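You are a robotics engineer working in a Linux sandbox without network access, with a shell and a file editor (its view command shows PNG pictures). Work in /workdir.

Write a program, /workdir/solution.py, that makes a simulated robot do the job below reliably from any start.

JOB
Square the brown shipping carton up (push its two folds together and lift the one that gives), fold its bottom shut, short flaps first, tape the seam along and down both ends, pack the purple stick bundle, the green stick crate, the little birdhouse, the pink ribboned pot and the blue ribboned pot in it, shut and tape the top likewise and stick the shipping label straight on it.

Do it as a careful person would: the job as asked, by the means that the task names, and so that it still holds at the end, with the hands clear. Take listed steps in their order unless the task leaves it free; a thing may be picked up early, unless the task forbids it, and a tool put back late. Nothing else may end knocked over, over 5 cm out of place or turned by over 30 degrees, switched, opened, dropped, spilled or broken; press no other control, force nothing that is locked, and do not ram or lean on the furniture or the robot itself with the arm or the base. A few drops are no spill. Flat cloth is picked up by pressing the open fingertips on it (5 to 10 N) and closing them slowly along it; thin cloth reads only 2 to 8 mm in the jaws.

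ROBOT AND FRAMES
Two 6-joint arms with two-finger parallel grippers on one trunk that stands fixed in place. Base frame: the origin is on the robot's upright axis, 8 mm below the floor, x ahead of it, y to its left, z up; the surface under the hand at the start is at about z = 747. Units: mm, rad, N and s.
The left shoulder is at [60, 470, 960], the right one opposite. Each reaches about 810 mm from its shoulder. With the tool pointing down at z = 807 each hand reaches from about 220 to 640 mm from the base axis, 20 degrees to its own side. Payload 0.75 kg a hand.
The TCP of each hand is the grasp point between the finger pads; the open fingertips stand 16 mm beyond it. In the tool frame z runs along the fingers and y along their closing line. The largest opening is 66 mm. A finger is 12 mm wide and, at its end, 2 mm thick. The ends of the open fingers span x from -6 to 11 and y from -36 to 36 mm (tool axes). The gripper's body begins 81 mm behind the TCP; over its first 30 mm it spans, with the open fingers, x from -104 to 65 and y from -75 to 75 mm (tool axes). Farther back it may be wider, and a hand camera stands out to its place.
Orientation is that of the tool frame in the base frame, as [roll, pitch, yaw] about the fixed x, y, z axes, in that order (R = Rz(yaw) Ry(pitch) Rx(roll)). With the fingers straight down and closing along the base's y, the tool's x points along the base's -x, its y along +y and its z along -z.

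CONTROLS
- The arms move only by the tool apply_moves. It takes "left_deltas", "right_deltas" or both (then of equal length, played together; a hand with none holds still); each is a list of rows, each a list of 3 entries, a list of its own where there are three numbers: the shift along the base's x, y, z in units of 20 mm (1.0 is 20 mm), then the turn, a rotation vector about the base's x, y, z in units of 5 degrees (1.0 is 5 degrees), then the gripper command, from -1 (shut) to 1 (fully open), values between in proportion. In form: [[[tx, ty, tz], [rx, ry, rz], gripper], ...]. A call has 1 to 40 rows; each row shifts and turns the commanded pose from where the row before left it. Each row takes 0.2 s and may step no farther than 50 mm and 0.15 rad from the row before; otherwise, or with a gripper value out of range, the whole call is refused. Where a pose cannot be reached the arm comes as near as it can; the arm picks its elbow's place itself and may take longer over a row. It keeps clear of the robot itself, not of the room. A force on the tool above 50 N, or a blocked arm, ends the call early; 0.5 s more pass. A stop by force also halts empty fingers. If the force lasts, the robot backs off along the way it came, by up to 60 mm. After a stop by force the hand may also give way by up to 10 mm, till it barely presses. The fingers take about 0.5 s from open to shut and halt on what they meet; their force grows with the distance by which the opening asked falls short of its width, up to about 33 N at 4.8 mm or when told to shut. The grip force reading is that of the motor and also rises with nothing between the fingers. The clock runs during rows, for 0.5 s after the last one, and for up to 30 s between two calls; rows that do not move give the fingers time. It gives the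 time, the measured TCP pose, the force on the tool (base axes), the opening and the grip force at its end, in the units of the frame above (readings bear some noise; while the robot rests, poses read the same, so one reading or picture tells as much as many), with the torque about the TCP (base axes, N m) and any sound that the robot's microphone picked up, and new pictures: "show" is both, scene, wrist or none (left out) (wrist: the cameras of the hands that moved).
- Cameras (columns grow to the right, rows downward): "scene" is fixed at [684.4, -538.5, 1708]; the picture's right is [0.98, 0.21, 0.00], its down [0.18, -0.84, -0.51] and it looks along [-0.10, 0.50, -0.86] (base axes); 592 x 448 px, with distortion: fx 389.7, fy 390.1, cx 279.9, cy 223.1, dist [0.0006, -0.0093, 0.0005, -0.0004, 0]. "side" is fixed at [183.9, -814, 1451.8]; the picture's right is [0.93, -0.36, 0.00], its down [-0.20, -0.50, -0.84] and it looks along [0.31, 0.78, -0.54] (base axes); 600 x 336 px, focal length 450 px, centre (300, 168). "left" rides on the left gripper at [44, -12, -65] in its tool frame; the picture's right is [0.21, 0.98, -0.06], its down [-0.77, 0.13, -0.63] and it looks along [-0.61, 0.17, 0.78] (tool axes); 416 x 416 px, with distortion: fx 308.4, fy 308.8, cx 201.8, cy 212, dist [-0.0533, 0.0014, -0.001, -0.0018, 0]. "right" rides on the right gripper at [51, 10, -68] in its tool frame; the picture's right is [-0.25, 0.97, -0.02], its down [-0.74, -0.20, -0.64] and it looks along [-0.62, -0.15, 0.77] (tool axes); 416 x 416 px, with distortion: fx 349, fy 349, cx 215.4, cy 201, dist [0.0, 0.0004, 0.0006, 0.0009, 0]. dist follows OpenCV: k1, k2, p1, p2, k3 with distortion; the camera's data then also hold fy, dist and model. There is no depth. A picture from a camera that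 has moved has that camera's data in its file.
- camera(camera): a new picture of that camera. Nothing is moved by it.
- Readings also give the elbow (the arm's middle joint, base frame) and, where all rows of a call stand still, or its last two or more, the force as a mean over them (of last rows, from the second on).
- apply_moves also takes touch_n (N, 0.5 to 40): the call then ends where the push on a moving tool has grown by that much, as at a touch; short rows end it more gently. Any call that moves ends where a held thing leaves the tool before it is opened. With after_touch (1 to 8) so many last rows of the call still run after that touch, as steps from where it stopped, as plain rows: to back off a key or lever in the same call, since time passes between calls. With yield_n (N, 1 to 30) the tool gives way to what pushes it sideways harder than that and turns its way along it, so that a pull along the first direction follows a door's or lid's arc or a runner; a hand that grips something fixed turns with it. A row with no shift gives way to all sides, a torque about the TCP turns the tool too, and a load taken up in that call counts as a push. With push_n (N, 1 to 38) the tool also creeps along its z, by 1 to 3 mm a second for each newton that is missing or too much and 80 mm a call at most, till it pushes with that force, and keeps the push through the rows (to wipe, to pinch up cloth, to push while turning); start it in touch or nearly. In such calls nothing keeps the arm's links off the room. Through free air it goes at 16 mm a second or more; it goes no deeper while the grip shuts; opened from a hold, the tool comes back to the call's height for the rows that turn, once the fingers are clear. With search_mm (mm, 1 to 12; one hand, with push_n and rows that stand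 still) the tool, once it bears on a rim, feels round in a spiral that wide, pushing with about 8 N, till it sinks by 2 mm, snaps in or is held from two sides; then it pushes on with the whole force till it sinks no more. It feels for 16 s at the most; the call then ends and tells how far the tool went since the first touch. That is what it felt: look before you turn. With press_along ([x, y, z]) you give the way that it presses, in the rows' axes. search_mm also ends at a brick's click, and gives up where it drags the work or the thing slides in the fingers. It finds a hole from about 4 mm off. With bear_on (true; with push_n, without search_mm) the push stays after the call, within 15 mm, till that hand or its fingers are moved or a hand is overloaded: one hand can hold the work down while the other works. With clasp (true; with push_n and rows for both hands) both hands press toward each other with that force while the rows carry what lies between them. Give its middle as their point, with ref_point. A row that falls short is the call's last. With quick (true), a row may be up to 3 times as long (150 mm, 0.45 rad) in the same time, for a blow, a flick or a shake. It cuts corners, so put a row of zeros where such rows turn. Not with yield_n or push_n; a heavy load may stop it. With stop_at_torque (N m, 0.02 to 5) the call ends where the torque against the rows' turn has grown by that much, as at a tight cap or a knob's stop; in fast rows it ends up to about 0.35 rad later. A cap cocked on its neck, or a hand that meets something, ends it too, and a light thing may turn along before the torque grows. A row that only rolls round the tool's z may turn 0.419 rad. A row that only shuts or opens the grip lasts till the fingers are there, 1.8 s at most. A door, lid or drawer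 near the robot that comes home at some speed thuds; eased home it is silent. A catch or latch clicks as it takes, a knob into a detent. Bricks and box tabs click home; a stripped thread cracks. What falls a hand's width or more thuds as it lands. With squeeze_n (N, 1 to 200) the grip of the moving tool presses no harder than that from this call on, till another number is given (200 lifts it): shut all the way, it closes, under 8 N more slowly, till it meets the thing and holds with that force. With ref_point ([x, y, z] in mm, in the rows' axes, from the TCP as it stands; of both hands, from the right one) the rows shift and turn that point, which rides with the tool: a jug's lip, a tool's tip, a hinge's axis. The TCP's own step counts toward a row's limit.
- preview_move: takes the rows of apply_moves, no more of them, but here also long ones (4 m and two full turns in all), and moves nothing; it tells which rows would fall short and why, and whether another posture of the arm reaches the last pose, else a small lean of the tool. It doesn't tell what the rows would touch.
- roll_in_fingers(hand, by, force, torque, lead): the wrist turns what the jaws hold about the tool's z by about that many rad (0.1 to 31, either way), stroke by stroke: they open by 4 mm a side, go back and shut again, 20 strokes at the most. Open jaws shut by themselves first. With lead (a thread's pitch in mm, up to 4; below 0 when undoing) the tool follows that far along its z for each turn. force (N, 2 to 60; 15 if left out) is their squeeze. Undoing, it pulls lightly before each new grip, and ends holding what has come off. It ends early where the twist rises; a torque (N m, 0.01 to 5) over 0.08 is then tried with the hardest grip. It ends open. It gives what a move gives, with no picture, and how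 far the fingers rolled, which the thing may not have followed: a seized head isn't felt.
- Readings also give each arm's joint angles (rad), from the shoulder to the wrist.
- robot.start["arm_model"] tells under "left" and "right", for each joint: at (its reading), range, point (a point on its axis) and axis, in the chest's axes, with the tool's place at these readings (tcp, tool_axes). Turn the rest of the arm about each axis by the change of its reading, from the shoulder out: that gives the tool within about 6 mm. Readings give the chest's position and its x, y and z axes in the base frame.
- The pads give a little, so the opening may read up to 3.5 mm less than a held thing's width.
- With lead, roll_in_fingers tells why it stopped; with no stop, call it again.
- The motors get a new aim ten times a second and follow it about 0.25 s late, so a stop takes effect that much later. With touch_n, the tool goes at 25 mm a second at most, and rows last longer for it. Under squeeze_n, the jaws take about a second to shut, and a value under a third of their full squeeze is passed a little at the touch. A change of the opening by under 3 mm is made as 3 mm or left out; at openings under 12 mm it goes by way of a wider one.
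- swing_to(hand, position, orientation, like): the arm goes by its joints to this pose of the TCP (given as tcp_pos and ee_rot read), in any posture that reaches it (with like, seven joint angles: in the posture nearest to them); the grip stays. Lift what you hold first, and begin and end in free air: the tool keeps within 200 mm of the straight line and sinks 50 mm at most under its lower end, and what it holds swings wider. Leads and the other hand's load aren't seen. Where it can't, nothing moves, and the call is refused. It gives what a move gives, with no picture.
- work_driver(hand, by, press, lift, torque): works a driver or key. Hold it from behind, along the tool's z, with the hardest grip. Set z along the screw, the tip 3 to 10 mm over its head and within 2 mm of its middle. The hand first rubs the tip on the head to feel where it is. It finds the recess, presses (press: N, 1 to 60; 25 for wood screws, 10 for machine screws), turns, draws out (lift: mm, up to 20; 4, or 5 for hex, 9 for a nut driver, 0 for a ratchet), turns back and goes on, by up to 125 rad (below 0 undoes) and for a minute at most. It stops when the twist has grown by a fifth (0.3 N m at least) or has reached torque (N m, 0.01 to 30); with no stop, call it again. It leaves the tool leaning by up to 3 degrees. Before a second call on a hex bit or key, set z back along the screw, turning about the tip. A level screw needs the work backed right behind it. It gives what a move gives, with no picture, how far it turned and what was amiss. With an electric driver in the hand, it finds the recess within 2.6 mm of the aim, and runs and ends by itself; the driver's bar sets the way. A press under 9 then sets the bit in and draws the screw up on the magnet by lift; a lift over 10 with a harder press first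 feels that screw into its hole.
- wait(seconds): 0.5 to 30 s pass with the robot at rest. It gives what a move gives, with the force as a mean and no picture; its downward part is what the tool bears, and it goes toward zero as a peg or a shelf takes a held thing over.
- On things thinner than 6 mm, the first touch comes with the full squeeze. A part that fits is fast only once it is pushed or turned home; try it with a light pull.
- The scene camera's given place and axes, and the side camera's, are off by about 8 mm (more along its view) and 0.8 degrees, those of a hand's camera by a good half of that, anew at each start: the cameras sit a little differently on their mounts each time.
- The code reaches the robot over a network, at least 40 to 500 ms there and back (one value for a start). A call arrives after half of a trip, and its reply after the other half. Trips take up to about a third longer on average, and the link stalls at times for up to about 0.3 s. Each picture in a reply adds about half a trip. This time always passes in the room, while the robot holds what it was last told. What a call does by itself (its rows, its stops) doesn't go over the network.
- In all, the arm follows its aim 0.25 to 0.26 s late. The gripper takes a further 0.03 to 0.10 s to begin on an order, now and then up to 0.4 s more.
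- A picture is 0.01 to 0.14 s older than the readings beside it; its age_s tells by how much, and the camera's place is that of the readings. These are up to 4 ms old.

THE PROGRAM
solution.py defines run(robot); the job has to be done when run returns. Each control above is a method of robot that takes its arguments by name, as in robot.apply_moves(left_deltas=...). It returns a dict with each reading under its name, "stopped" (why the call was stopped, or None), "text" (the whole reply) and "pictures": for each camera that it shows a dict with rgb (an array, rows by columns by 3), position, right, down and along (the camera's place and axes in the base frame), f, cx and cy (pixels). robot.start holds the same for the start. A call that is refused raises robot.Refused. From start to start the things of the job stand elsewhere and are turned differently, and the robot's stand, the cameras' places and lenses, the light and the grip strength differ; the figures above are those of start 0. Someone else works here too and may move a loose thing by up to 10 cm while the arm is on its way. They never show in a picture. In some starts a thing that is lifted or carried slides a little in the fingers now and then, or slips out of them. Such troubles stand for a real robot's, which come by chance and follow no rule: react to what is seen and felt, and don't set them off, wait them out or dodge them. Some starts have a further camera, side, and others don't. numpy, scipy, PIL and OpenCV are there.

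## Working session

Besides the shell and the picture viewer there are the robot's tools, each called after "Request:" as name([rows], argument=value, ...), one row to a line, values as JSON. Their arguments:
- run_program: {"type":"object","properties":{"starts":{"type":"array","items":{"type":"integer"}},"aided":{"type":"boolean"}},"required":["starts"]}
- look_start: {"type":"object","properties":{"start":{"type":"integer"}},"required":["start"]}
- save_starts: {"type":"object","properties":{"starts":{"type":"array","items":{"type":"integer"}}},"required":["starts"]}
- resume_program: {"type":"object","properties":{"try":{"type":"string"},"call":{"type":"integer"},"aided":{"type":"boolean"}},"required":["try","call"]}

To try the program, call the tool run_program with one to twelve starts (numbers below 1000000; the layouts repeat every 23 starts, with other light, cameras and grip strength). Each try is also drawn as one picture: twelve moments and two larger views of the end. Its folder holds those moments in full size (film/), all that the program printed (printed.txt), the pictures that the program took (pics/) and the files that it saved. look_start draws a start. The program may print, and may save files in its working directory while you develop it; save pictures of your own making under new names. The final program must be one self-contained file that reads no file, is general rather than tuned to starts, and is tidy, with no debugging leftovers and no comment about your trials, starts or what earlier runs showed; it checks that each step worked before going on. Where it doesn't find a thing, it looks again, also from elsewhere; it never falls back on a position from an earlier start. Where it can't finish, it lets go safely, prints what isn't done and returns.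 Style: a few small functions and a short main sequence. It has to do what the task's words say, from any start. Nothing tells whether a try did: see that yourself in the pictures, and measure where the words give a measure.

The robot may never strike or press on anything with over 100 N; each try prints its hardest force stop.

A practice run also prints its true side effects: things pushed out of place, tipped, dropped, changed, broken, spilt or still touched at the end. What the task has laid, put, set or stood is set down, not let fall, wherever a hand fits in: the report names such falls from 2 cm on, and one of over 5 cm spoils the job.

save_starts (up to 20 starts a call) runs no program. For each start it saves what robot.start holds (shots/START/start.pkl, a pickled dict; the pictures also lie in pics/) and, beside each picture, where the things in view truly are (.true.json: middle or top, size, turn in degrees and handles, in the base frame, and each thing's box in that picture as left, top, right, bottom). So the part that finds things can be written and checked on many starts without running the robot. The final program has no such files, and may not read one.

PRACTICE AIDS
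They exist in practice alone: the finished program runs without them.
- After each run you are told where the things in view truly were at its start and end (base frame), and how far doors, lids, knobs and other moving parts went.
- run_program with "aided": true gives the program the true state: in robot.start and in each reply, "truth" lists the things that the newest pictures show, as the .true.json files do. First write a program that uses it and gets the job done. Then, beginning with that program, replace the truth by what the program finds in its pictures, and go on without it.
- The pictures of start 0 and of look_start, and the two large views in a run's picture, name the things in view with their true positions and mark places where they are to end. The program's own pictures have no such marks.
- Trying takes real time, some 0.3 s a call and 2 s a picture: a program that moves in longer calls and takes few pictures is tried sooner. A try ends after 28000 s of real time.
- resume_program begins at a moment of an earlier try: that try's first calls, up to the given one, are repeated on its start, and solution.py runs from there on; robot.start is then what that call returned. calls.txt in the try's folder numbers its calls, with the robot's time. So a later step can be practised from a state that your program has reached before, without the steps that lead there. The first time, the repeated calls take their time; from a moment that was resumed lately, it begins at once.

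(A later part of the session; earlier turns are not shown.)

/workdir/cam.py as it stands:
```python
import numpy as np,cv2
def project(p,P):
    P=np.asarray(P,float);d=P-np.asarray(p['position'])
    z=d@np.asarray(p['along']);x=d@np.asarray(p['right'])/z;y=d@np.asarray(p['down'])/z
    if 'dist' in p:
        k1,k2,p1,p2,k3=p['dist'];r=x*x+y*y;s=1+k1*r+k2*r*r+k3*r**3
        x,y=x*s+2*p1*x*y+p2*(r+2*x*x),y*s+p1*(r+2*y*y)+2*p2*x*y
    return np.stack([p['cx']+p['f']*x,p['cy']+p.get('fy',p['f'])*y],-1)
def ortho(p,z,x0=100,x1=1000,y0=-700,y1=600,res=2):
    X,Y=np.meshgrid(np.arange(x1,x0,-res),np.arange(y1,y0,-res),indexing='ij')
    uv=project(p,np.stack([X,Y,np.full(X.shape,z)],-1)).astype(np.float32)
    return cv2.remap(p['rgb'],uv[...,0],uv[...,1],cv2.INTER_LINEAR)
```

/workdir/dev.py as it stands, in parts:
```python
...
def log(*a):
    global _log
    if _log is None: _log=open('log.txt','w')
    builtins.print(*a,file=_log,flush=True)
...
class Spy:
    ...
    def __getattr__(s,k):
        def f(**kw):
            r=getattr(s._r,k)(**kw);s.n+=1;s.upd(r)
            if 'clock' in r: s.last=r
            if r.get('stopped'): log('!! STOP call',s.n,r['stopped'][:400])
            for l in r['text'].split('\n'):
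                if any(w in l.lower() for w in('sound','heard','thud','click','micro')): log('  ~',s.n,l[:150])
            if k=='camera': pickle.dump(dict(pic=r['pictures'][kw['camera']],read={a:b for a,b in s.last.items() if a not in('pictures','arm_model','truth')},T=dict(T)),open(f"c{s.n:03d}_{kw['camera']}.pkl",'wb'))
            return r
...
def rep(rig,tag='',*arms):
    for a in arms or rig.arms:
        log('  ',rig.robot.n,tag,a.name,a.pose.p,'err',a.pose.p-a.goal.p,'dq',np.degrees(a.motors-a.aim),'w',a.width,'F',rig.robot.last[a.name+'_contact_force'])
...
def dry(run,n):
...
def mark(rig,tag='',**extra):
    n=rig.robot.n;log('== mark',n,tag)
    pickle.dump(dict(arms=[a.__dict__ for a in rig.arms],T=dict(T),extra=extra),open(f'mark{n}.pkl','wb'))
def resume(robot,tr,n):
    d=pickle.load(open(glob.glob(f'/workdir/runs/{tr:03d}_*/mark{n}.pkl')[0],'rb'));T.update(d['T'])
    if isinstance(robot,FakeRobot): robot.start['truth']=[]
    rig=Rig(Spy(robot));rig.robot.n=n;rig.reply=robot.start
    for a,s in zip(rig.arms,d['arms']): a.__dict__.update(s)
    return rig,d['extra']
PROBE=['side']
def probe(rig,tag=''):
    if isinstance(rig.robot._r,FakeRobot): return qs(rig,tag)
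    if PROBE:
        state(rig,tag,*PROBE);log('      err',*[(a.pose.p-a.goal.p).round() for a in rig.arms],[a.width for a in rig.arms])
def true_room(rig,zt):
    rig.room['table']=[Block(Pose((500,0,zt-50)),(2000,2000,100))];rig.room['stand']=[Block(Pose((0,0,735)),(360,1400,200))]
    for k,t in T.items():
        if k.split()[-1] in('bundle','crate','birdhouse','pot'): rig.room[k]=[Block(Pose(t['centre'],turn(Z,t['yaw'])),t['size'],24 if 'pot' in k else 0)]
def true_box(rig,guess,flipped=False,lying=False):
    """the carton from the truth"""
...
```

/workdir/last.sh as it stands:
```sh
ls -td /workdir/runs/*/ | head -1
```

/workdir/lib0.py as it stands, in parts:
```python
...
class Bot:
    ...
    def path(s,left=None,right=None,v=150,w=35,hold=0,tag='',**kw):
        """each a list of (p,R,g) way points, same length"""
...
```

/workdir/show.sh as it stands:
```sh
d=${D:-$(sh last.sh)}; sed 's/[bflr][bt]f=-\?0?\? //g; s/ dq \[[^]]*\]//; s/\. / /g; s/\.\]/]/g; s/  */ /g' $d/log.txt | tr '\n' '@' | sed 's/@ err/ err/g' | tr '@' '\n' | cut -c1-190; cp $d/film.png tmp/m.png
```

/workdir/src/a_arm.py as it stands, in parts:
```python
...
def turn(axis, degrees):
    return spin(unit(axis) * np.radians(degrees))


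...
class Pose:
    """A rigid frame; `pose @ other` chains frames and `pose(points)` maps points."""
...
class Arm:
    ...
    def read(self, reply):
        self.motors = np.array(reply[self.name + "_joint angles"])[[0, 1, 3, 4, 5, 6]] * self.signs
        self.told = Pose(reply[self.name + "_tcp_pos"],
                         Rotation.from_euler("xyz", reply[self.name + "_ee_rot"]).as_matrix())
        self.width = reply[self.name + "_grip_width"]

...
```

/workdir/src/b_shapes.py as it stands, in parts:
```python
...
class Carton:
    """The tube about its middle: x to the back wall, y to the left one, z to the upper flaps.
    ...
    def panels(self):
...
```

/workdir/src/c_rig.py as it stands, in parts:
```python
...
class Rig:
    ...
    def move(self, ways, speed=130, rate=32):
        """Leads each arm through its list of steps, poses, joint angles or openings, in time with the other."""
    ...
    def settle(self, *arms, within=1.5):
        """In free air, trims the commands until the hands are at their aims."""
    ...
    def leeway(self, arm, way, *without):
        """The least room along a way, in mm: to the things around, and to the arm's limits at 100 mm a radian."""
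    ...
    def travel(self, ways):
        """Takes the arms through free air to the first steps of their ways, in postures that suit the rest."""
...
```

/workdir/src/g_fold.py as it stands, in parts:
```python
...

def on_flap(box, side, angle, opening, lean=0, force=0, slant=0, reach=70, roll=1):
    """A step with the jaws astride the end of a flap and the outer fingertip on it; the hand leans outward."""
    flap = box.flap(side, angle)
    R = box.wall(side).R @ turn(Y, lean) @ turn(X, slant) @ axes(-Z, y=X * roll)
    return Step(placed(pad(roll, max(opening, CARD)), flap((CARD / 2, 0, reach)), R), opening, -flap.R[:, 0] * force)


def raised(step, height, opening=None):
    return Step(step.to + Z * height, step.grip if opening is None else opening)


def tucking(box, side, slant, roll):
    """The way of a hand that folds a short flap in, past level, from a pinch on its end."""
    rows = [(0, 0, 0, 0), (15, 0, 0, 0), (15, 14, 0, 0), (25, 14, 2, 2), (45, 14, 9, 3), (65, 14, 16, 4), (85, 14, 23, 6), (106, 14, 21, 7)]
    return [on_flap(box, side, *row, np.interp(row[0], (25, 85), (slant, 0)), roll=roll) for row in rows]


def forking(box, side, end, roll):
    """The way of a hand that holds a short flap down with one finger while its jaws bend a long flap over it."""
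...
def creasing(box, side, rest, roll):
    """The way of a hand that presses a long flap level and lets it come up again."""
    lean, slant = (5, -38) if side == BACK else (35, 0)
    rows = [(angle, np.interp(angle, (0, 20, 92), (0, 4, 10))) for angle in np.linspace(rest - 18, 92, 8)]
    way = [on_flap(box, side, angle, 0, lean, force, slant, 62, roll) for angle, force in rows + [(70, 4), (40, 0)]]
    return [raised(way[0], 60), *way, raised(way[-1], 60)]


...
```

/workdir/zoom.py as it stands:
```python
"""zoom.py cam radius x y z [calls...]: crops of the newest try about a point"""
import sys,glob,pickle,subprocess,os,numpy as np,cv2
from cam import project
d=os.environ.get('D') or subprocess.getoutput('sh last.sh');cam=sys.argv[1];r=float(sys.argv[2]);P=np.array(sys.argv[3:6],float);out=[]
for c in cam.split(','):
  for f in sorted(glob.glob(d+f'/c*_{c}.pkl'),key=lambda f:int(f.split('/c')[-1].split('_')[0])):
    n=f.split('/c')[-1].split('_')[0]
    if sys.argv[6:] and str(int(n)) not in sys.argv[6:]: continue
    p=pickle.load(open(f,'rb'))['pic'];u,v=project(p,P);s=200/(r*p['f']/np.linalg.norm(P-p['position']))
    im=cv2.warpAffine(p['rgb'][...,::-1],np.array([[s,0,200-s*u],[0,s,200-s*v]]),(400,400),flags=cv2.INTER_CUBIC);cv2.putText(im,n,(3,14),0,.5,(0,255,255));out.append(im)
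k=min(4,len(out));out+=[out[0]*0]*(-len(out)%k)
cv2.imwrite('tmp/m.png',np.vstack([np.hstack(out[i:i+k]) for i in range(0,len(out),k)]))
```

View /workdir/tmp/m1.png

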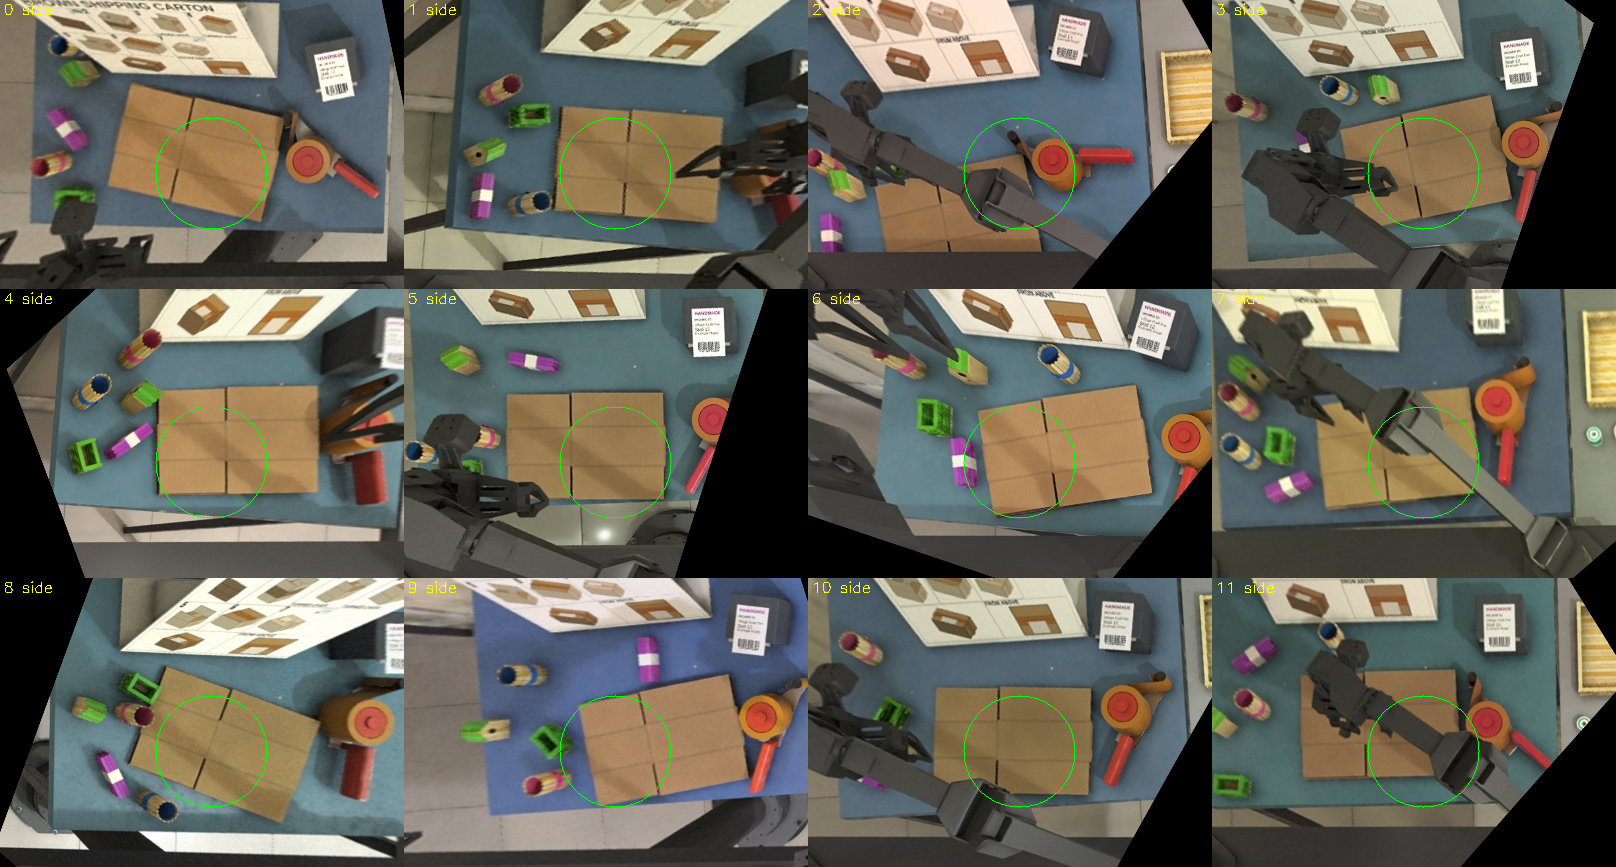

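View /workdir/tmp/m.png

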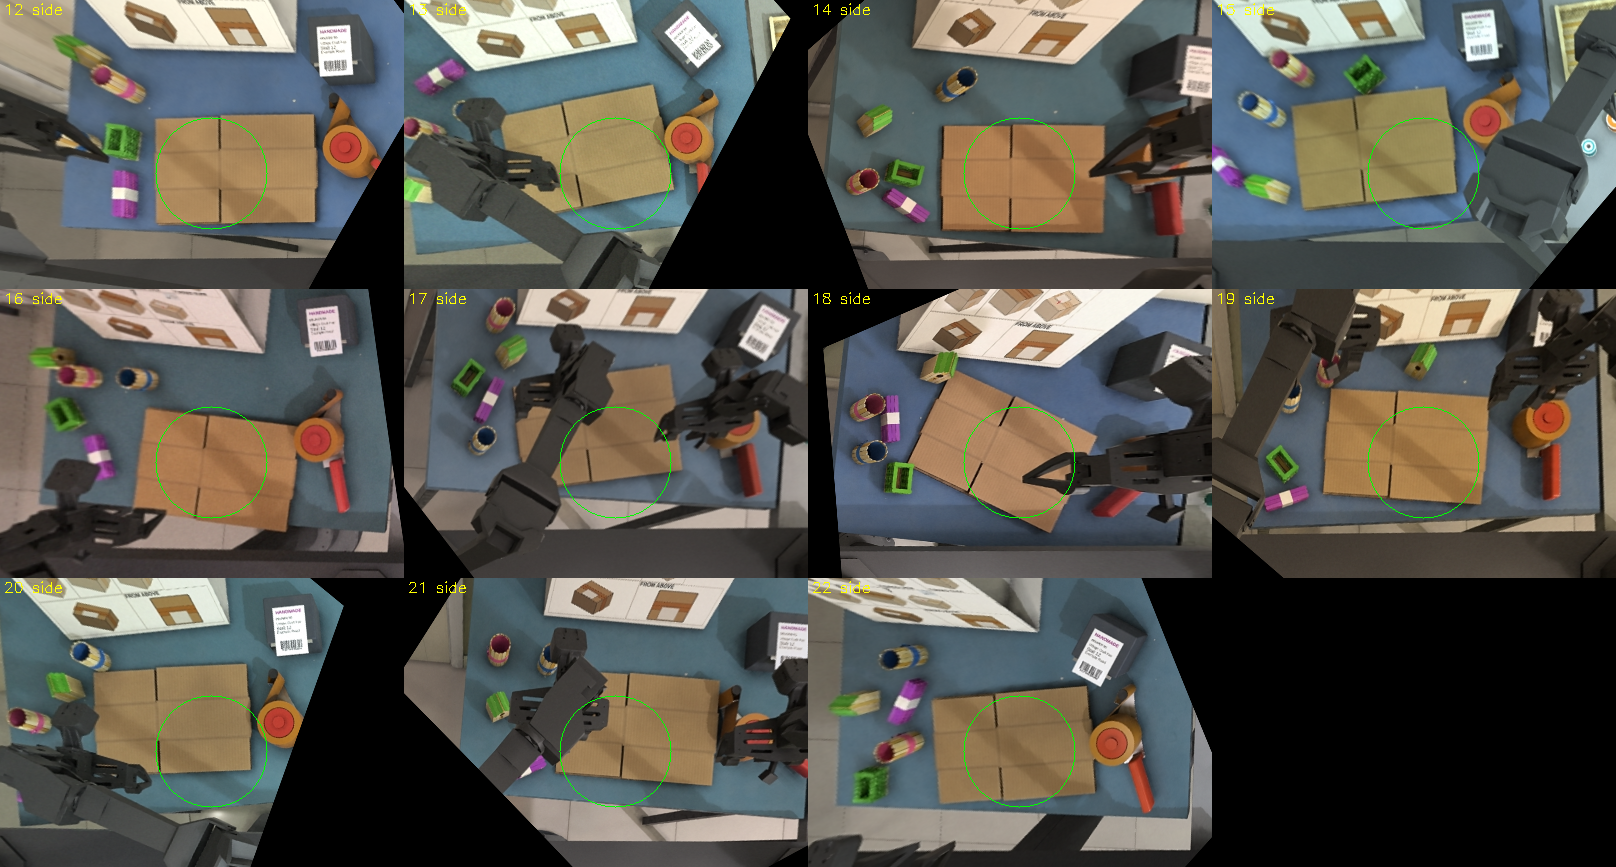

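```bash
cd /workdir && cat >> dev.py <<'E'
def pick(rig,a,f,*opts):
    o=sorted([(round(float(rig.leeway(a,f(*p),'carton'))),p) for p in product(*opts)],reverse=True,key=lambda x:min(x[0],15));log(a.name,o[:4]);return f(*o[0][1])
def steps(rig,ways,**k):
    for st in zip(*ways.values()): rig.move({a:[s] for a,s in zip(ways,st)},**k);probe(rig)
E
cat > solution.py <<'E'
import sys; sys.path.insert(0,'/workdir')
from dev import *
PROBE[:]=['side','scene']
def run(robot):
    rig,e=resume(robot,46,81);L,R=rig.arms;zt=735;true_room(rig,zt);b=e['b'];rig.room['carton']=b.panels()
    box=Carton(Pose((400,-45,zt+136),turn(Z,38)))
    def way(side,slant,roll):
        p=on_flap(b,side,0,0,slant=slant,roll=roll)
        return [raised(p,45,45),raised(p,0,45),45,0,0,0]+tucking(box,side,slant,roll)+[on_flap(box,side,93,14,25,6,roll=roll),on_flap(box,side,70,14,20,2,roll=roll),raised(on_flap(box,side,50,14,20,0,slant,roll=roll),65)]
    w={a:pick(rig,a,lambda *p:way(side,*p),(0,15,-15,30,-30),(1,-1)) for a,side in((L,LEFT),(R,RIGHT))};off=w[R][-2:]
    rig.travel(w);rig.move({a:x[1:7] for a,x in w.items()},speed=60);probe(rig,'squared')
    rig.move({a:x[7:10] for a,x in w.items()},speed=40);probe(rig,'25');rig.move({a:x[10:-2] for a,x in w.items()},speed=60);probe(rig,'tucked')
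    rig.go(L,*w[L][-2:]);probe(rig,'off')
    mark(rig,box=box,zt=zt,off=off);rig.room['carton']=box.panels()
    w=pick(rig,L,lambda r:forking(box,BACK,LEFT,r),(1,-1));log(w[0].to.R[:,0])
    rig.travel({L:w});steps(rig,{L:w[1:]},speed=60)
    rig.go(R,*off);b=true_box(rig,box);mark(rig,b=b,zt=zt)
    w={a:pick(rig,a,lambda r:creasing(b,side,b.upper[side],r),(1,-1)) for a,side in((L,BACK),(R,FRONT))};log([x[0].to.R[:,0] for x in w.values()])
    rig.travel(w);steps(rig,{a:x[1:] for a,x in w.items()},speed=60);b=true_box(rig,box);mark(rig,b=b,zt=zt)
if __name__=='__main__': dry(run,19)
E
time python3 solution.py
```

```text
left [(25, (0, 1)), (25, (0, -1)), (21, (15, 1)), (21, (15, -1))]
right [(25, (15, -1)), (25, (30, -1)), (-23, (15, 1)), (-23, (30, 1))]
   q squared [-58.  30.  58.   2.  94. -98.] [38. 23. 71.  1. 71. -0.]
   q 25 [-58.  37.  46.   2.  96. -98.] [42. 23. 71.  2. 70.  3.]
   q tucked [ -58.   28.   77.    5.   51. -100.] [37. 37. 61. 26. 82. -6.]
   q off [-58.  26.  57.   4.  78. -98.] [37. 37. 61. 26. 82. -6.]
== mark 86 
left [(15, (1,)), (-137, (-1,))]
[-0.4  0.5 -0.8]
   q  [-48.  17. 108. -29.   8.  32.] [37. 37. 61. 26. 82. -6.]
   q  [-47.  17. 107. -32.   9.  35.] [37. 37. 61. 26. 82. -6.]
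   q  [-57.  19. 109.  92.  24. -71.] [37. 37. 61. 26. 82. -6.]
   q  [-63.  19. 107.  90.  34. -64.] [37. 37. 61. 26. 82. -6.]
   q  [-63.  19. 107.  90.  34. -64.] [37. 37. 61. 26. 82. -6.]
   q  [-63.  19. 107.  90.  34. -64.] [37. 37. 61. 26. 82. -6.]
   q  [-68.  26. 107. 104.  52. -65.] [37. 37. 61. 26. 82. -6.]
   q  [-61.  18. 107.  87.  31. -63.] [37. 37. 61. 26. 82. -6.]
   q  [-61.  18. 107.  87.  31. -63.] [37. 37. 61. 26. 82. -6.]
   q  [-66.  13.  99.  66.  37. -44.] [37. 37. 61. 26. 82. -6.]
== mark 98 
left [(25, (1,)), (-9, (-1,))]
right [(25, (1,)), (25, (-1,))]
[array([-0.5,  0.6, -0.6]), array([ 0.6, -0.8,  0. ])]
   q  [-44.  28.  71. -11.  46.  11.] [ 61.  -4. 114. -20.  38. -55.]
   q  [-46.  28.  71.  -9.  46.   8.] [ 60.  -1. 111. -19.  38. -57.]
   q  [-48.  27.  72.  -8.  45.   5.] [ 59.   2. 107. -18.  38. -59.]
   q  [-50.  27.  73.  -6.  44.   3.] [ 58.   5. 105. -17.  38. -60.]
   q  [-51.  28.  74.  -5.  42.   1.] [ 57.   8. 103. -17.  37. -61.]
   q  [-53.  28.  76.  -4.  39.  -1.] [ 57.  10. 102. -18.  35. -60.]
   q  [-54.  29.  78.  -4.  37.  -2.] [ 56.  13. 102. -18.  33. -60.]
   q  [-54.  30.  79.  -4.  34.  -2.] [ 56.  14. 103. -20.  30. -58.]
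   q  [-53.  29.  77.  -4.  38.  -1.] [ 56.  12. 102. -18.  34. -60.]
   q  [-51.  28.  74.  -5.  42.   1.] [ 57.   7. 103. -17.  37. -60.]
   q  [-51.  26.  64.  -4.  53.  -0.] [ 57.   4.  95. -14.  48. -65.]
== mark 110 

real	0m0.871s
user	0m1.010s
sys	0m0.040s
```

```bash
cd /workdir && sed -i 's/(106, 14, 21, 7)/(101, 14, 21, 7)/' src/g_fold.py
```

```text
(no output)
```

Request:
resume_program(try="046_start19", call=81, aided=true)

```text
start 19: the program crashed; ended at 112 s after 53 calls; force stops 3, the hardest at 50 N; side effects: pc carton back bottom is still touched; pc carton right bottom is still touched; picture: runs/047_start19/film.png
truly, at the start (base frame, mm): brown shipping carton middle [426.0, 81.0, 737.0], turned -95.0 degrees; purple stick bundle middle [285.0, 307.0, 747.0], turned -72.0 degrees; brown shipping carton inside top [381.0, 85.0, 824.0], turned -95.0 degrees; green stick crate middle [371.0, 316.0, 751.0], turned -141.0 degrees; little birdhouse middle [620.0, -34.0, 766.0], turned -118.0 degrees; pink ribboned pot middle [599.0, 199.0, 766.0], turned 133.0 degrees; blue ribboned pot middle [535.0, 296.0, 766.0], turned -168.0 degrees; shipping label middle [673.0, -326.0, 811.0], turned -99.0 degrees; brown shipping carton back wall middle [411.0, -88.0, 747.0], turned to 178.0 degrees (shut 90.0, open 0.0); brown shipping carton back bottom flap middle [318.0, -80.0, 747.0], turned to 0.0 degrees (shut 90.0, open 0.0); brown shipping carton back top flap middle [505.0, -96.0, 747.0], turned to 0.0 degrees (shut 90.0, open 0.0); red tape gun middle [426.0, -342.0, 764.0], turned 0.0 degrees; brown shipping carton front bottom flap middle [332.0, 89.0, 737.0], turned to 0.0 degrees (shut 90.0, open 0.0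); brown shipping carton front top flap middle [519.0, 74.0, 737.0], turned to 0.0 degrees (shut 90.0, open 0.0); brown shipping carton left wall middle [428.0, 116.0, 744.0], turned to 2.0 degrees (shut 90.0, open 0.0); brown shipping carton left bottom flap middle [339.0, 124.0, 744.0], turned to 0.0 degrees (shut 90.0, open 0.0)
truly, at the end (base frame, mm): brown shipping carton middle [342.0, -74.0, 936.0], turned -67.0 degrees; purple stick bundle middle [285.0, 307.0, 747.0], turned -72.0 degrees; brown shipping carton inside top [368.0, -37.0, 1022.0], turned -67.0 degrees; green stick crate middle [371.0, 316.0, 751.0], turned -141.0 degrees; little birdhouse middle [620.0, -34.0, 766.0], turned -118.0 degrees; pink ribboned pot middle [599.0, 199.0, 766.0], turned 133.0 degrees; blue ribboned pot middle [535.0, 296.0, 766.0], turned -168.0 degrees; shipping label middle [673.0, -326.0, 811.0], turned -99.0 degrees; brown shipping carton back bottom flap middle [381.0, 40.0, 1104.0], turned to -16.7 degrees (shut 90.0, open 0.0); brown shipping carton right bottom flap middle [384.0, -142.0, 1085.0], turned to -21.6 degrees (shut 90.0, open 0.0); brown shipping carton right wall middle [434.0, -125.0, 1015.0], turned to 104.3 degrees (shut 90.0, open 0.0); brown shipping carton back wall middle [435.0, 40.0, 1028.0], turned to 75.7 degrees (shut 90.0, open 0.0); brown shipping carton left bottom flap middle [301.0, 68.0, 1020.0], turned to 35.3 degrees (shut 90.0, open 0.0); brown shipping carton front bottom flap middle [273.0, -85.0, 996.0], turned to -16.3 degrees (shut 90.0, open 0.0); brown shipping carton left wall middle [343.0, 91.0, 949.0], turned to 104.3 degrees (shut 90.0, open 0.0); brown shipping carton right top flap middle [494.0, -120.0, 948.0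], turned to 0.0 degrees (shut 90.0, open 0.0)
truly, parts that move: brown shipping carton back wall turns from 90 (shut) to 0 (open) degrees: 178 at the start, 75.6 to 178 on the way, 75.7 at the end; brown shipping carton back bottom flap turns from 90 (shut) to 0 (open) degrees: 0 at the start, -16.8 to 21.9 on the way, -16.7 at the end; brown shipping carton back top flap turns from 90 (shut) to 0 (open) degrees: 0 at the start, 0 to 2.8 on the way, 0.3 at the end; brown shipping carton front bottom flap turns from 90 (shut) to 0 (open) degrees: 0 at the start, -33.6 to 0.1 on the way, -16.3 at the end; brown shipping carton front top flap turns from 90 (shut) to 0 (open) degrees: 0 at the start, -2 to 0 on the way, -2 at the end; brown shipping carton left wall turns from 90 (shut) to 0 (open) degrees: 2 at the start, 2 to 104.4 on the way, 104.3 at the end; brown shipping carton left bottom flap turns from 90 (shut) to 0 (open) degrees: 0 at the start, 0 to 67.8 on the way, 35.3 at the end; brown shipping carton left top flap turns from 90 (shut) to 0 (open) degrees: 0 at the start, -0.7 to 0 on the way, -0.7 at the end
Traceback (most recent call last):
  File "solution.py", line 19, in run
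    rig.travel(w);steps(rig,{a:x[1:] for a,x in w.items()},speed=60);b=true_box(rig,box);mark(rig,b=b,zt=zt)
    ~~~~~~~~~~^^^
  File "/workdir/src/c_rig.py", line 105, in travel
    raise Trouble("an arm met something on its way")
dev.Trouble: an arm met something on its way
```

```bash
cd /workdir && sh show.sh | sed 's/ lw=.*err/ err/'
```

```text
left [(25, (0, 1)), (25, (0, -1)), (21, (15, 1)), (21, (15, -1))]
right [(25, (15, -1)), (25, (30, -1)), (-23, (15, 1)), (-23, (30, 1))]
## 89 squared [331, -98, 874] -53.0 90 bbf=-1 ltf=-1 bw=89 err [0 1 1] [-1 1 -9] [2.6, 2.6]
## 92 25 [323, -88, 875] -53.0 90 bbf=-1 lbf=32 rbf=13 ltf=-1 bw=92 err [-0 -0 0] [ 4 -5 -6] [14.9, 14.9]
!! STOP call 93 stopped in row 9 (right hand): the force on the tool passed its limit at 50 N (the readings are from after the stop); the commanded pose is now the measured one
## 95 tucked [300, -50, 872] -51.0 90 bbf=-1 lbf=45 rbf=12 btf=2 ftf=-2 ltf=-1? bw=92 err [0 0 0] [0 0 0] [13.9, 17.5]
## 98 off [300, -50, 872] -51.0 90 bbf=-1 lbf=31 rbf=11 btf=2? ftf=-2? ltf=-1? bw=92 err [0 1 8] [0 0 0] [13.9, 17.2]
== mark 98 
left [(15, (1,)), (-137, (-1,))]
[-0.4 0.5 -0.8]
## 103 [295, -45, 872] -50.0 90 bbf=-2 lbf=31 rbf=5 btf=1 ftf=-2? ltf=-1? bw=92 err [ 3 -5 47] [-0 0 0] [50.2, 14.5]
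## 106 [294, -44, 872] -51.0 90 bbf=-7 lbf=31 rbf=5 btf=2 ftf=-2? ltf=-1? bw=92 err [ 8 -1 47] [-2 1 0] [15.2, 14.5]
!! STOP call 107 stopped in row 12 (right hand): the held thing left the tool; the commanded pose is now the measured one
## 109 [275, -14, 872] -51.0 90 bbf=10 fbf=-13 lbf=52 rbf=-8 btf=3 ftf=-2? ltf=-1? bw=102 err [0 0 0] [-4 3 1] [13.9, 12.9]
## 112 [263, -5, 872] -49.0 90 bbf=20 fbf=-32 lbf=63 rbf=-12 ftf=-2? ltf=-1? bw=108 err [ 6 3 21] [-7 6 1] [11.9, 13.2]
## 115 [262, -4, 872] -49.0 90 bbf=22 fbf=-34 lbf=64 rbf=-13 ftf=-2? ltf=-1? bw=109 err [ 4 1 21] [-7 6 1] [10.2, 13.5]
## 118 [262, -4, 872] -49.0 90 bbf=22 fbf=-34 lbf=64 rbf=-13 ftf=-2? ltf=-1? bw=109 err [ 4 1 20] [-7 6 1] [10.2, 13.5]
!! STOP call 119 stopped in row 4 (left hand): the force on the tool passed its limit at 50 N (the readings are from after the stop); the commanded pose is now the measured one
## 121 [253, -15, 871] -51.0 86 bbf=17 fbf=-29 lbf=67 rbf=-10 ftf=-2? ltf=-1? bw=103 err [0 0 0] [-8 7 1] [24.8, 12.9]
## 124 [260, -10, 872] -50.0 90 bbf=21 fbf=-16 lbf=54 rbf=-12 btf=1 ftf=-2? ltf=-1? bw=104 err [-3 -4 27] [-8 7 1] [7.9, 12.9]
## 127 [259, -12, 872] -49.0 90 bbf=16 fbf=-16 lbf=50 rbf=-11 ftf=-2? ltf=-1? bw=104 err [-3 -2 27] [-8 7 2] [20.1, 12.9]
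## 130 [261, -38, 872] -44.0 89 bbf=9 fbf=-16 lbf=36 rbf=-3 ftf=-2? ltf=-1? bw=103 err [1 3 6] [-8 7 1] [22.8, 13.2]
 box moved [-51.4 22.4 13.6] res 67.0 yaw 52 [348.6 -22.6 871 ] shear 18 [ 9 35.6 -16.4 -10.7]
== mark 133 
left [(25, (1,)), (21, (-1,))]
right [(25, (1,)), (25, (-1,))]
[array([-0.7, 0.4, -0.6]), array([ 0.8, -0.6, 0 ])]
!! STOP call 134 stopped in row 10 (right hand): the force on the tool passed its limit at 50 N (the readings are from after the stop); the commanded pose is now the measured one
```

```bash
cd /workdir && python3 zoom.py side,scene 170 420 -70 960 88 89 91 92 94 95 97 98
```

```text
(no output)
```

View /workdir/tmp/m.png

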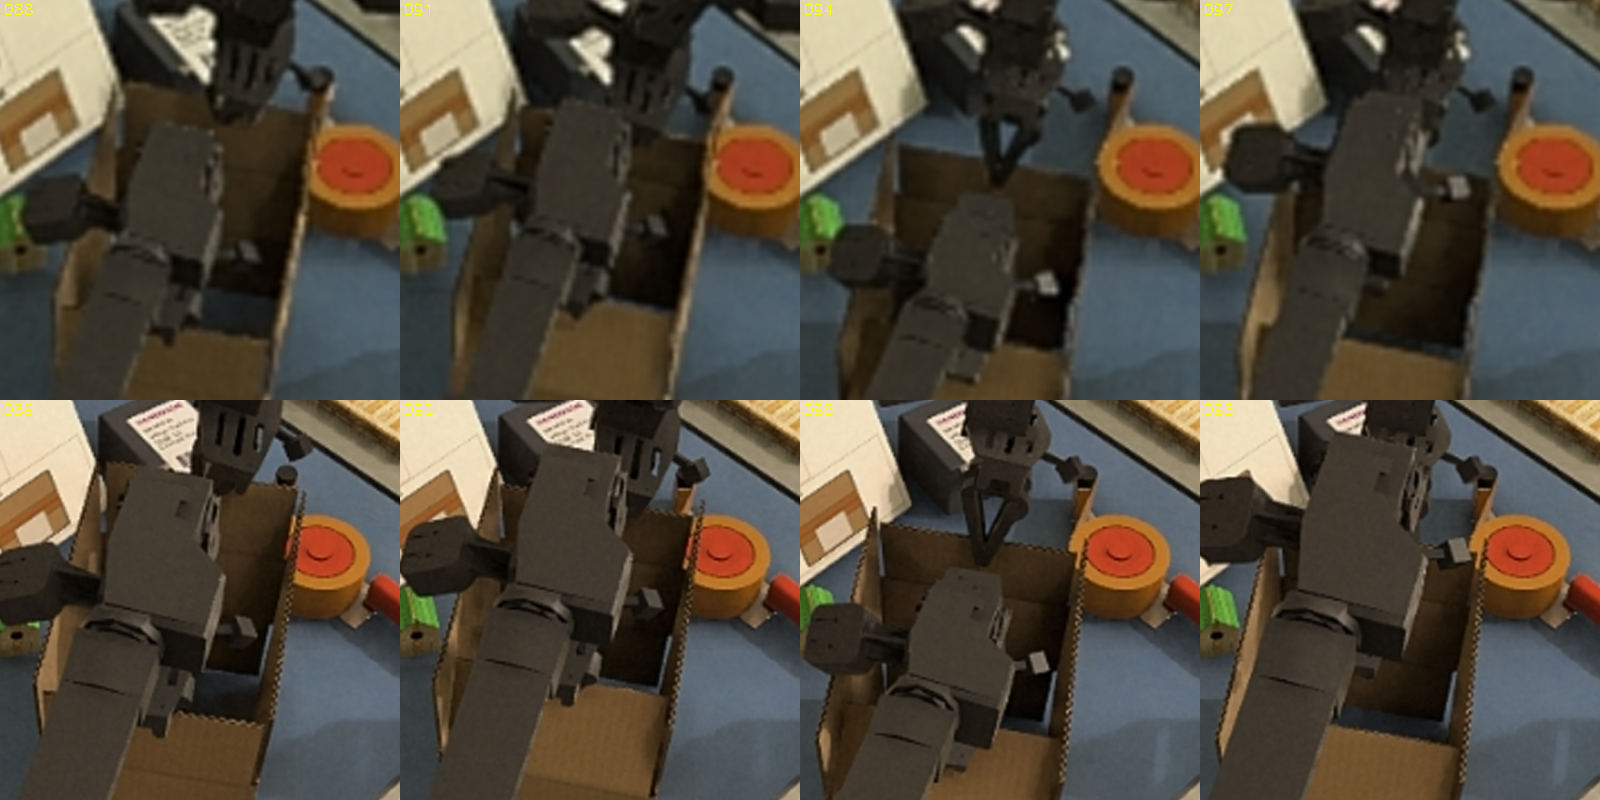

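```bash
cd /workdir && python3 - <<'E'
s=open('src/g_fold.py').read()
s=s.replace("(15, 14, 0, 0), (25, 14, 2, 2), (45, 14, 9, 3), (65, 14, 16, 4), (85, 14, 23, 6), (101, 14, 21, 7)]","(17, 30, 0, 2), (28, 34, 3, 3), (45, 34, 10, 4), (65, 26, 20, 5),\n            (85, 16, 27, 6), (101, 16, 25, 7)]").replace("reach=70","reach=73")
open('src/g_fold.py','w').write(s)
s=open('solution.py').read()
s=s.replace("rig.move({a:x[1:7] for a,x in w.items()},speed=60)","rig.move({a:x[1:2] for a,x in w.items()},speed=60);rig.settle(L,R);rep(rig);rig.move({a:x[2:7] for a,x in w.items()},speed=60);rep(rig)").replace(",14,",",16,")
open('solution.py','w').write(s)
s=open('dev.py').read()
s=s.replace("            if r.get('stopped'): log('!! STOP call',s.n,r['stopped'][:400])","            if r.get('stopped'):\n                log('!! STOP call',s.n,r['stopped'][:110])\n                if HALT and 'force' in r['stopped']: raise Halt()")
s=s.replace("T={}\n","T={}\nHALT=[1]\nclass Halt(Exception): pass\ndef halting(f):\n    def g(robot):\n        try: f(robot)\n        except (Halt,Trouble) as e: log('HALT',repr(e),[l.lineno for l in traceback.extract_tb(e.__traceback__)])\n    return g\n",1)
open('dev.py','w').write(s)
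E
sed -i 's/^def run/@halting\ndef run/' solution.py; python3 solution.py | tail -2
```

```text
== mark 111 
```

Request:
resume_program(try="046_start19", call=81, aided=true)

```text
start 19: the program ran to its end; ended at 138 s after 94 calls; force stops 0; side effects: pc carton front bottom is still touched; pc carton back bottom is still touched; picture: runs/048_start19/film.png
truly, at the start (base frame, mm): brown shipping carton middle [426.0, 81.0, 737.0], turned -95.0 degrees; purple stick bundle middle [285.0, 307.0, 747.0], turned -72.0 degrees; brown shipping carton inside top [381.0, 85.0, 824.0], turned -95.0 degrees; green stick crate middle [371.0, 316.0, 751.0], turned -141.0 degrees; little birdhouse middle [620.0, -34.0, 766.0], turned -118.0 degrees; pink ribboned pot middle [599.0, 199.0, 766.0], turned 133.0 degrees; blue ribboned pot middle [535.0, 296.0, 766.0], turned -168.0 degrees; shipping label middle [673.0, -326.0, 811.0], turned -99.0 degrees; brown shipping carton back wall middle [411.0, -88.0, 747.0], turned to 178.0 degrees (shut 90.0, open 0.0); brown shipping carton back bottom flap middle [318.0, -80.0, 747.0], turned to 0.0 degrees (shut 90.0, open 0.0); brown shipping carton back top flap middle [505.0, -96.0, 747.0], turned to 0.0 degrees (shut 90.0, open 0.0); red tape gun middle [426.0, -342.0, 764.0], turned 0.0 degrees; brown shipping carton front bottom flap middle [332.0, 89.0, 737.0], turned to 0.0 degrees (shut 90.0, open 0.0); brown shipping carton front top flap middle [519.0, 74.0, 737.0], turned to 0.0 degrees (shut 90.0, open 0.0); brown shipping carton left wall middle [428.0, 116.0, 744.0], turned to 2.0 degrees (shut 90.0, open 0.0); brown shipping carton left bottom flap middle [339.0, 124.0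, 744.0], turned to 0.0 degrees (shut 90.0, open 0.0)
truly, at the end (base frame, mm): brown shipping carton middle [388.0, -95.0, 910.0], turned -35.0 degrees; purple stick bundle middle [285.0, 307.0, 747.0], turned -72.0 degrees; brown shipping carton inside top [434.0, -31.0, 968.0], turned -35.0 degrees; green stick crate middle [371.0, 316.0, 751.0], turned -141.0 degrees; little birdhouse middle [628.0, -22.0, 766.0], turned -131.0 degrees; pink ribboned pot middle [599.0, 199.0, 766.0], turned 133.0 degrees; blue ribboned pot middle [535.0, 296.0, 766.0], turned -168.0 degrees; shipping label middle [673.0, -326.0, 811.0], turned -99.0 degrees; brown shipping carton front bottom flap middle [381.0, -107.0, 1003.0], turned to 0.8 degrees (shut 90.0, open 0.0); brown shipping carton back bottom flap middle [477.0, 19.0, 1026.0], turned to 17.3 degrees (shut 90.0, open 0.0); brown shipping carton back wall middle [492.0, 41.0, 938.0], turned to 92.3 degrees (shut 90.0, open 0.0); brown shipping carton left bottom flap middle [369.0, 10.0, 982.0], turned to 74.3 degrees (shut 90.0, open 0.0); brown shipping carton right bottom flap middle [502.0, -77.0, 971.0], turned to 88.2 degrees (shut 90.0, open 0.0); brown shipping carton left wall middle [341.0, 43.0, 925.0], turned to 87.7 degrees (shut 90.0, open 0.0); brown shipping carton right wall middle [540.0, -97.0, 923.0], turned to 87.7 degrees (shut 90.0, open 0.0); brown shipping carton back top flap middle [499.0, 52.0, 845.0], turned to 3.2 degrees (shut 90.0, open 0.0)
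truly, parts that move: brown shipping carton back wall turns from 90 (shut) to 0 (open) degrees: 178 at the start, 90 to 178 on the way, 92.3 at the end; brown shipping carton back bottom flap turns from 90 (shut) to 0 (open) degrees: 0 at the start, -1.4 to 41.7 on the way, 17.3 at the end; brown shipping carton back top flap turns from 90 (shut) to 0 (open) degrees: 0 at the start, 0 to 13.4 on the way, 3.2 at the end; brown shipping carton front bottom flap turns from 90 (shut) to 0 (open) degrees: 0 at the start, 0 to 3.2 on the way, 0.8 at the end; brown shipping carton front top flap turns from 90 (shut) to 0 (open) degrees: 0 at the start, -5.7 to 8.7 on the way, -4.9 at the end; brown shipping carton left wall turns from 90 (shut) to 0 (open) degrees: 2 at the start, 2 to 90 on the way, 87.7 at the end; brown shipping carton left bottom flap turns from 90 (shut) to 0 (open) degrees: 0 at the start, 0 to 107.3 on the way, 74.3 at the end; brown shipping carton right bottom flap turns from 90 (shut) to 0 (open) degrees: 1.4 at the start, -0.3 to 105.4 on the way, 88.2 at the end
```

```bash
cd /workdir && sh show.sh | sed 's/ lw=.*err/ err/'
```

```text
left [(16, (0, 1)), (16, (0, -1)), (20, (15, 1)), (20, (15, -1))]
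right [(25, (15, -1)), (25, (30, -1)), (-23, (15, 1)), (-23, (30, 1))]
 89 left [ 322.8 49.3 1005.9] err [-0.4 -0.5 -1.1] w 46.9 F [-0.6, -0.7, 4.3]
 89 right [ 487.1 -128.6 1005.5] err [ 0.1 -0.2 -1 ] w 45.2 F [17.6, 15.5, 5.0]
 90 left [ 323.7 49.2 1004.3] err [-1.4 -1.7 -2.7] w 2.6 F [-6.2, 8.6, 0.1]
 90 right [ 471.1 -144.4 1006.8] err [-0.5 -1 0.3] w 2.6 F [16.8, 15.0, 4.1]
## 92 squared [330, -98, 873] -52.0 90 bbf=-1 ltf=-1 bw=90 err [-1 -2 -3] [-1 -1 0] [2.6, 2.6]
## 95 25 [327, -93, 872] -54.0 90 bbf=-1 lbf=27 rbf=24 ltf=-1 bw=93 err [-1 -0 -1] [ 2 -4 1] [35.3, 35.3]
## 98 tucked [324, -90, 872] -57.0 90 bbf=-1 lbf=96 rbf=96 ltf=-1 bw=92 err [-1 1 -3] [-2 -2 -4] [15.8, 15.2]
## 101 off [323, -91, 872] -57.0 90 bbf=-1 lbf=50 rbf=96 ltf=-1? bw=92 err [-0 -0 3] [-2 -2 -3] [16.5, 15.5]
== mark 101 
left [(15, (1,)), (-137, (-1,))]
[-0.4 0.5 -0.8]
## 105 [323, -91, 872] -56.0 90 bbf=-1 lbf=104 rbf=95 ltf=-1? bw=91 err [ 0 2 -6] [-3 -1 -3] [50.2, 15.2]
## 108 [322, -92, 872] -55.0 90 bbf=-1 lbf=105 rbf=95 ltf=-1? bw=92 err [-1 2 -6] [-3 -1 -3] [13.9, 15.2]
## 111 [323, -97, 872] -53.0 90 bbf=19 lbf=107 rbf=95 ltf=-1? bw=92 err [-3 1 -5] [-2 -3 -3] [13.5, 15.5]
## 114 [329, -106, 871] -48.0 84 bbf=24 lbf=101 rbf=102 ltf=-1? bw=92 err [ 1 5 -9] [ 0 -6 -2] [11.2, 15.8]
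## 117 [330, -106, 871] -48.0 84 bbf=25 lbf=100 rbf=102 ltf=-1? bw=92 err [-0 4 -8] [ 0 -6 -2] [8.9, 15.8]
## 120 [330, -106, 871] -48.0 84 bbf=25 lbf=100 rbf=102 ltf=-1? bw=92 err [-0 3 -8] [ 0 -6 -2] [8.9, 15.8]
## 123 [354, -114, 892] -45.0 86 bbf=42 lbf=103 rbf=105 ftf=9 ltf=-1? bw=92 err [12 12 6] [-4 1 9] [10.2, 15.5]
## 126 [358, -119, 871] -40.0 82 bbf=25 lbf=93 rbf=88 ftf=9? ltf=-1? bw=90 err [-1 -1 1] [-3 -0 9] [6.3, 15.2]
## 129 [354, -125, 874] -39.0 87 bbf=17 lbf=86 rbf=85 ftf=1 ltf=-1? bw=91 err [-0 -2 2] [-3 -0 9] [20.5, 15.5]
## 132 [355, -132, 872] -35.0 90 bbf=12 lbf=71 rbf=85 ftf=1 ltf=-1? bw=92 err [-1 -1 1] [-3 -1 9] [23.4, 15.5]
 box moved [ 6.1 -17 17.4] res 1.5 yaw 55 [406.1 -62 871 ] shear 2 [11.5 71.1 0.1 84.9]
== mark 135 
left [(25, (1,)), (25, (-1,))]
right [(25, (1,)), (25, (-1,))]
[array([-0.7, 0.4, -0.6]), array([ 0.8, -0.6, 0 ])]
## 143 [355, -132, 872] -35.0 90 bbf=12 lbf=71 rbf=85 ftf=1? ltf=-3? bw=92 err [ 2 0 -1] [ 0 -2 -0] [0.0, 0.0]
## 146 [353, -140, 872] -33.0 90 bbf=12 fbf=3 lbf=71 rbf=85 ftf=1? ltf=-3? bw=92 err [ 1 2 -2] [-1 -4 -2] [0.0, 0.0]
## 149 [363, -133, 872] -34.0 90 bbf=12 fbf=3 lbf=71 rbf=85 ftf=1? ltf=-3? bw=92 err [21 20 2] [ 0 -9 -0] [0.0, 0.0]
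## 152 [376, -122, 871] -36.0 90 bbf=13 fbf=3 lbf=72 rbf=85 btf=4 ftf=1? ltf=-3? bw=92 err [46 42 9] [ 3 -12 5] [0.0, 0.0]
!! STOP call 153 stopped in row 2 (left hand): the arm was blocked; the commanded pose is now the measured one
## 155 [386, -114, 872] -37.0 90 bbf=12 fbf=3 lbf=72 rbf=85 btf=4? ftf=-3 ltf=-3? bw=92 err [0 0 0] [0 0 0] [0.0, 0.0]
!! STOP call 156 stopped in row 9 (left hand): the arm was blocked; the commanded pose is now the measured one
## 158 [393, -108, 872] -37.0 90 bbf=13 fbf=2 lbf=72 rbf=86 btf=4? ftf=-5 ltf=-3? bw=92 err [0 0 0] [0 0 0] [0.0, 0.0]
!! STOP call 159 stopped in row 10 (left hand): the arm was blocked; the commanded pose is now the measured one
## 161 [400, -100, 872] -37.0 91 bbf=15 lbf=73 rbf=88 btf=4? ftf=-6 ltf=-3? bw=92 err [0 0 0] [0 0 0] [0.0, 0.0]
!! STOP call 162 stopped in row 11 (left hand): the arm was blocked; the commanded pose is now the measured one
## 164 [404, -97, 872] -37.0 91 bbf=16 lbf=73 rbf=88 btf=4? ftf=-5 ltf=-3? bw=92 err [0 0 0] [0 0 0] [0.0, 0.0]
!! STOP call 165 stopped in row 10 (left hand): the arm was blocked; the commanded pose is now the measured one
## 167 [403, -98, 872] -37.0 91 bbf=16 lbf=74 rbf=88 btf=13 ftf=-5? ltf=-3? bw=92 err [0 0 0] [0 0 0] [0.0, 0.0]
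## 170 [385, -110, 871] -36.0 90 bbf=17 fbf=1 lbf=74 rbf=88 btf=3 ftf=-5? ltf=-3? bw=92 err [57 50 11] [ 6 -10 12] [0.0, 0.0]
## 173 [388, -95, 910] -35.0 81 bbf=17 fbf=1 lbf=74 rbf=88 btf=3 ftf=-5? ltf=-3? bw=92 err [45 42 16] [ 1 -9 -11] [0.0, 0.0]
 box moved [38.9 15.8 16.9] res 67.5 yaw 55 [438.9 -29.2 871 ] shear 2 [17.2 74.3 0.8 88.2]
== mark 175 
```

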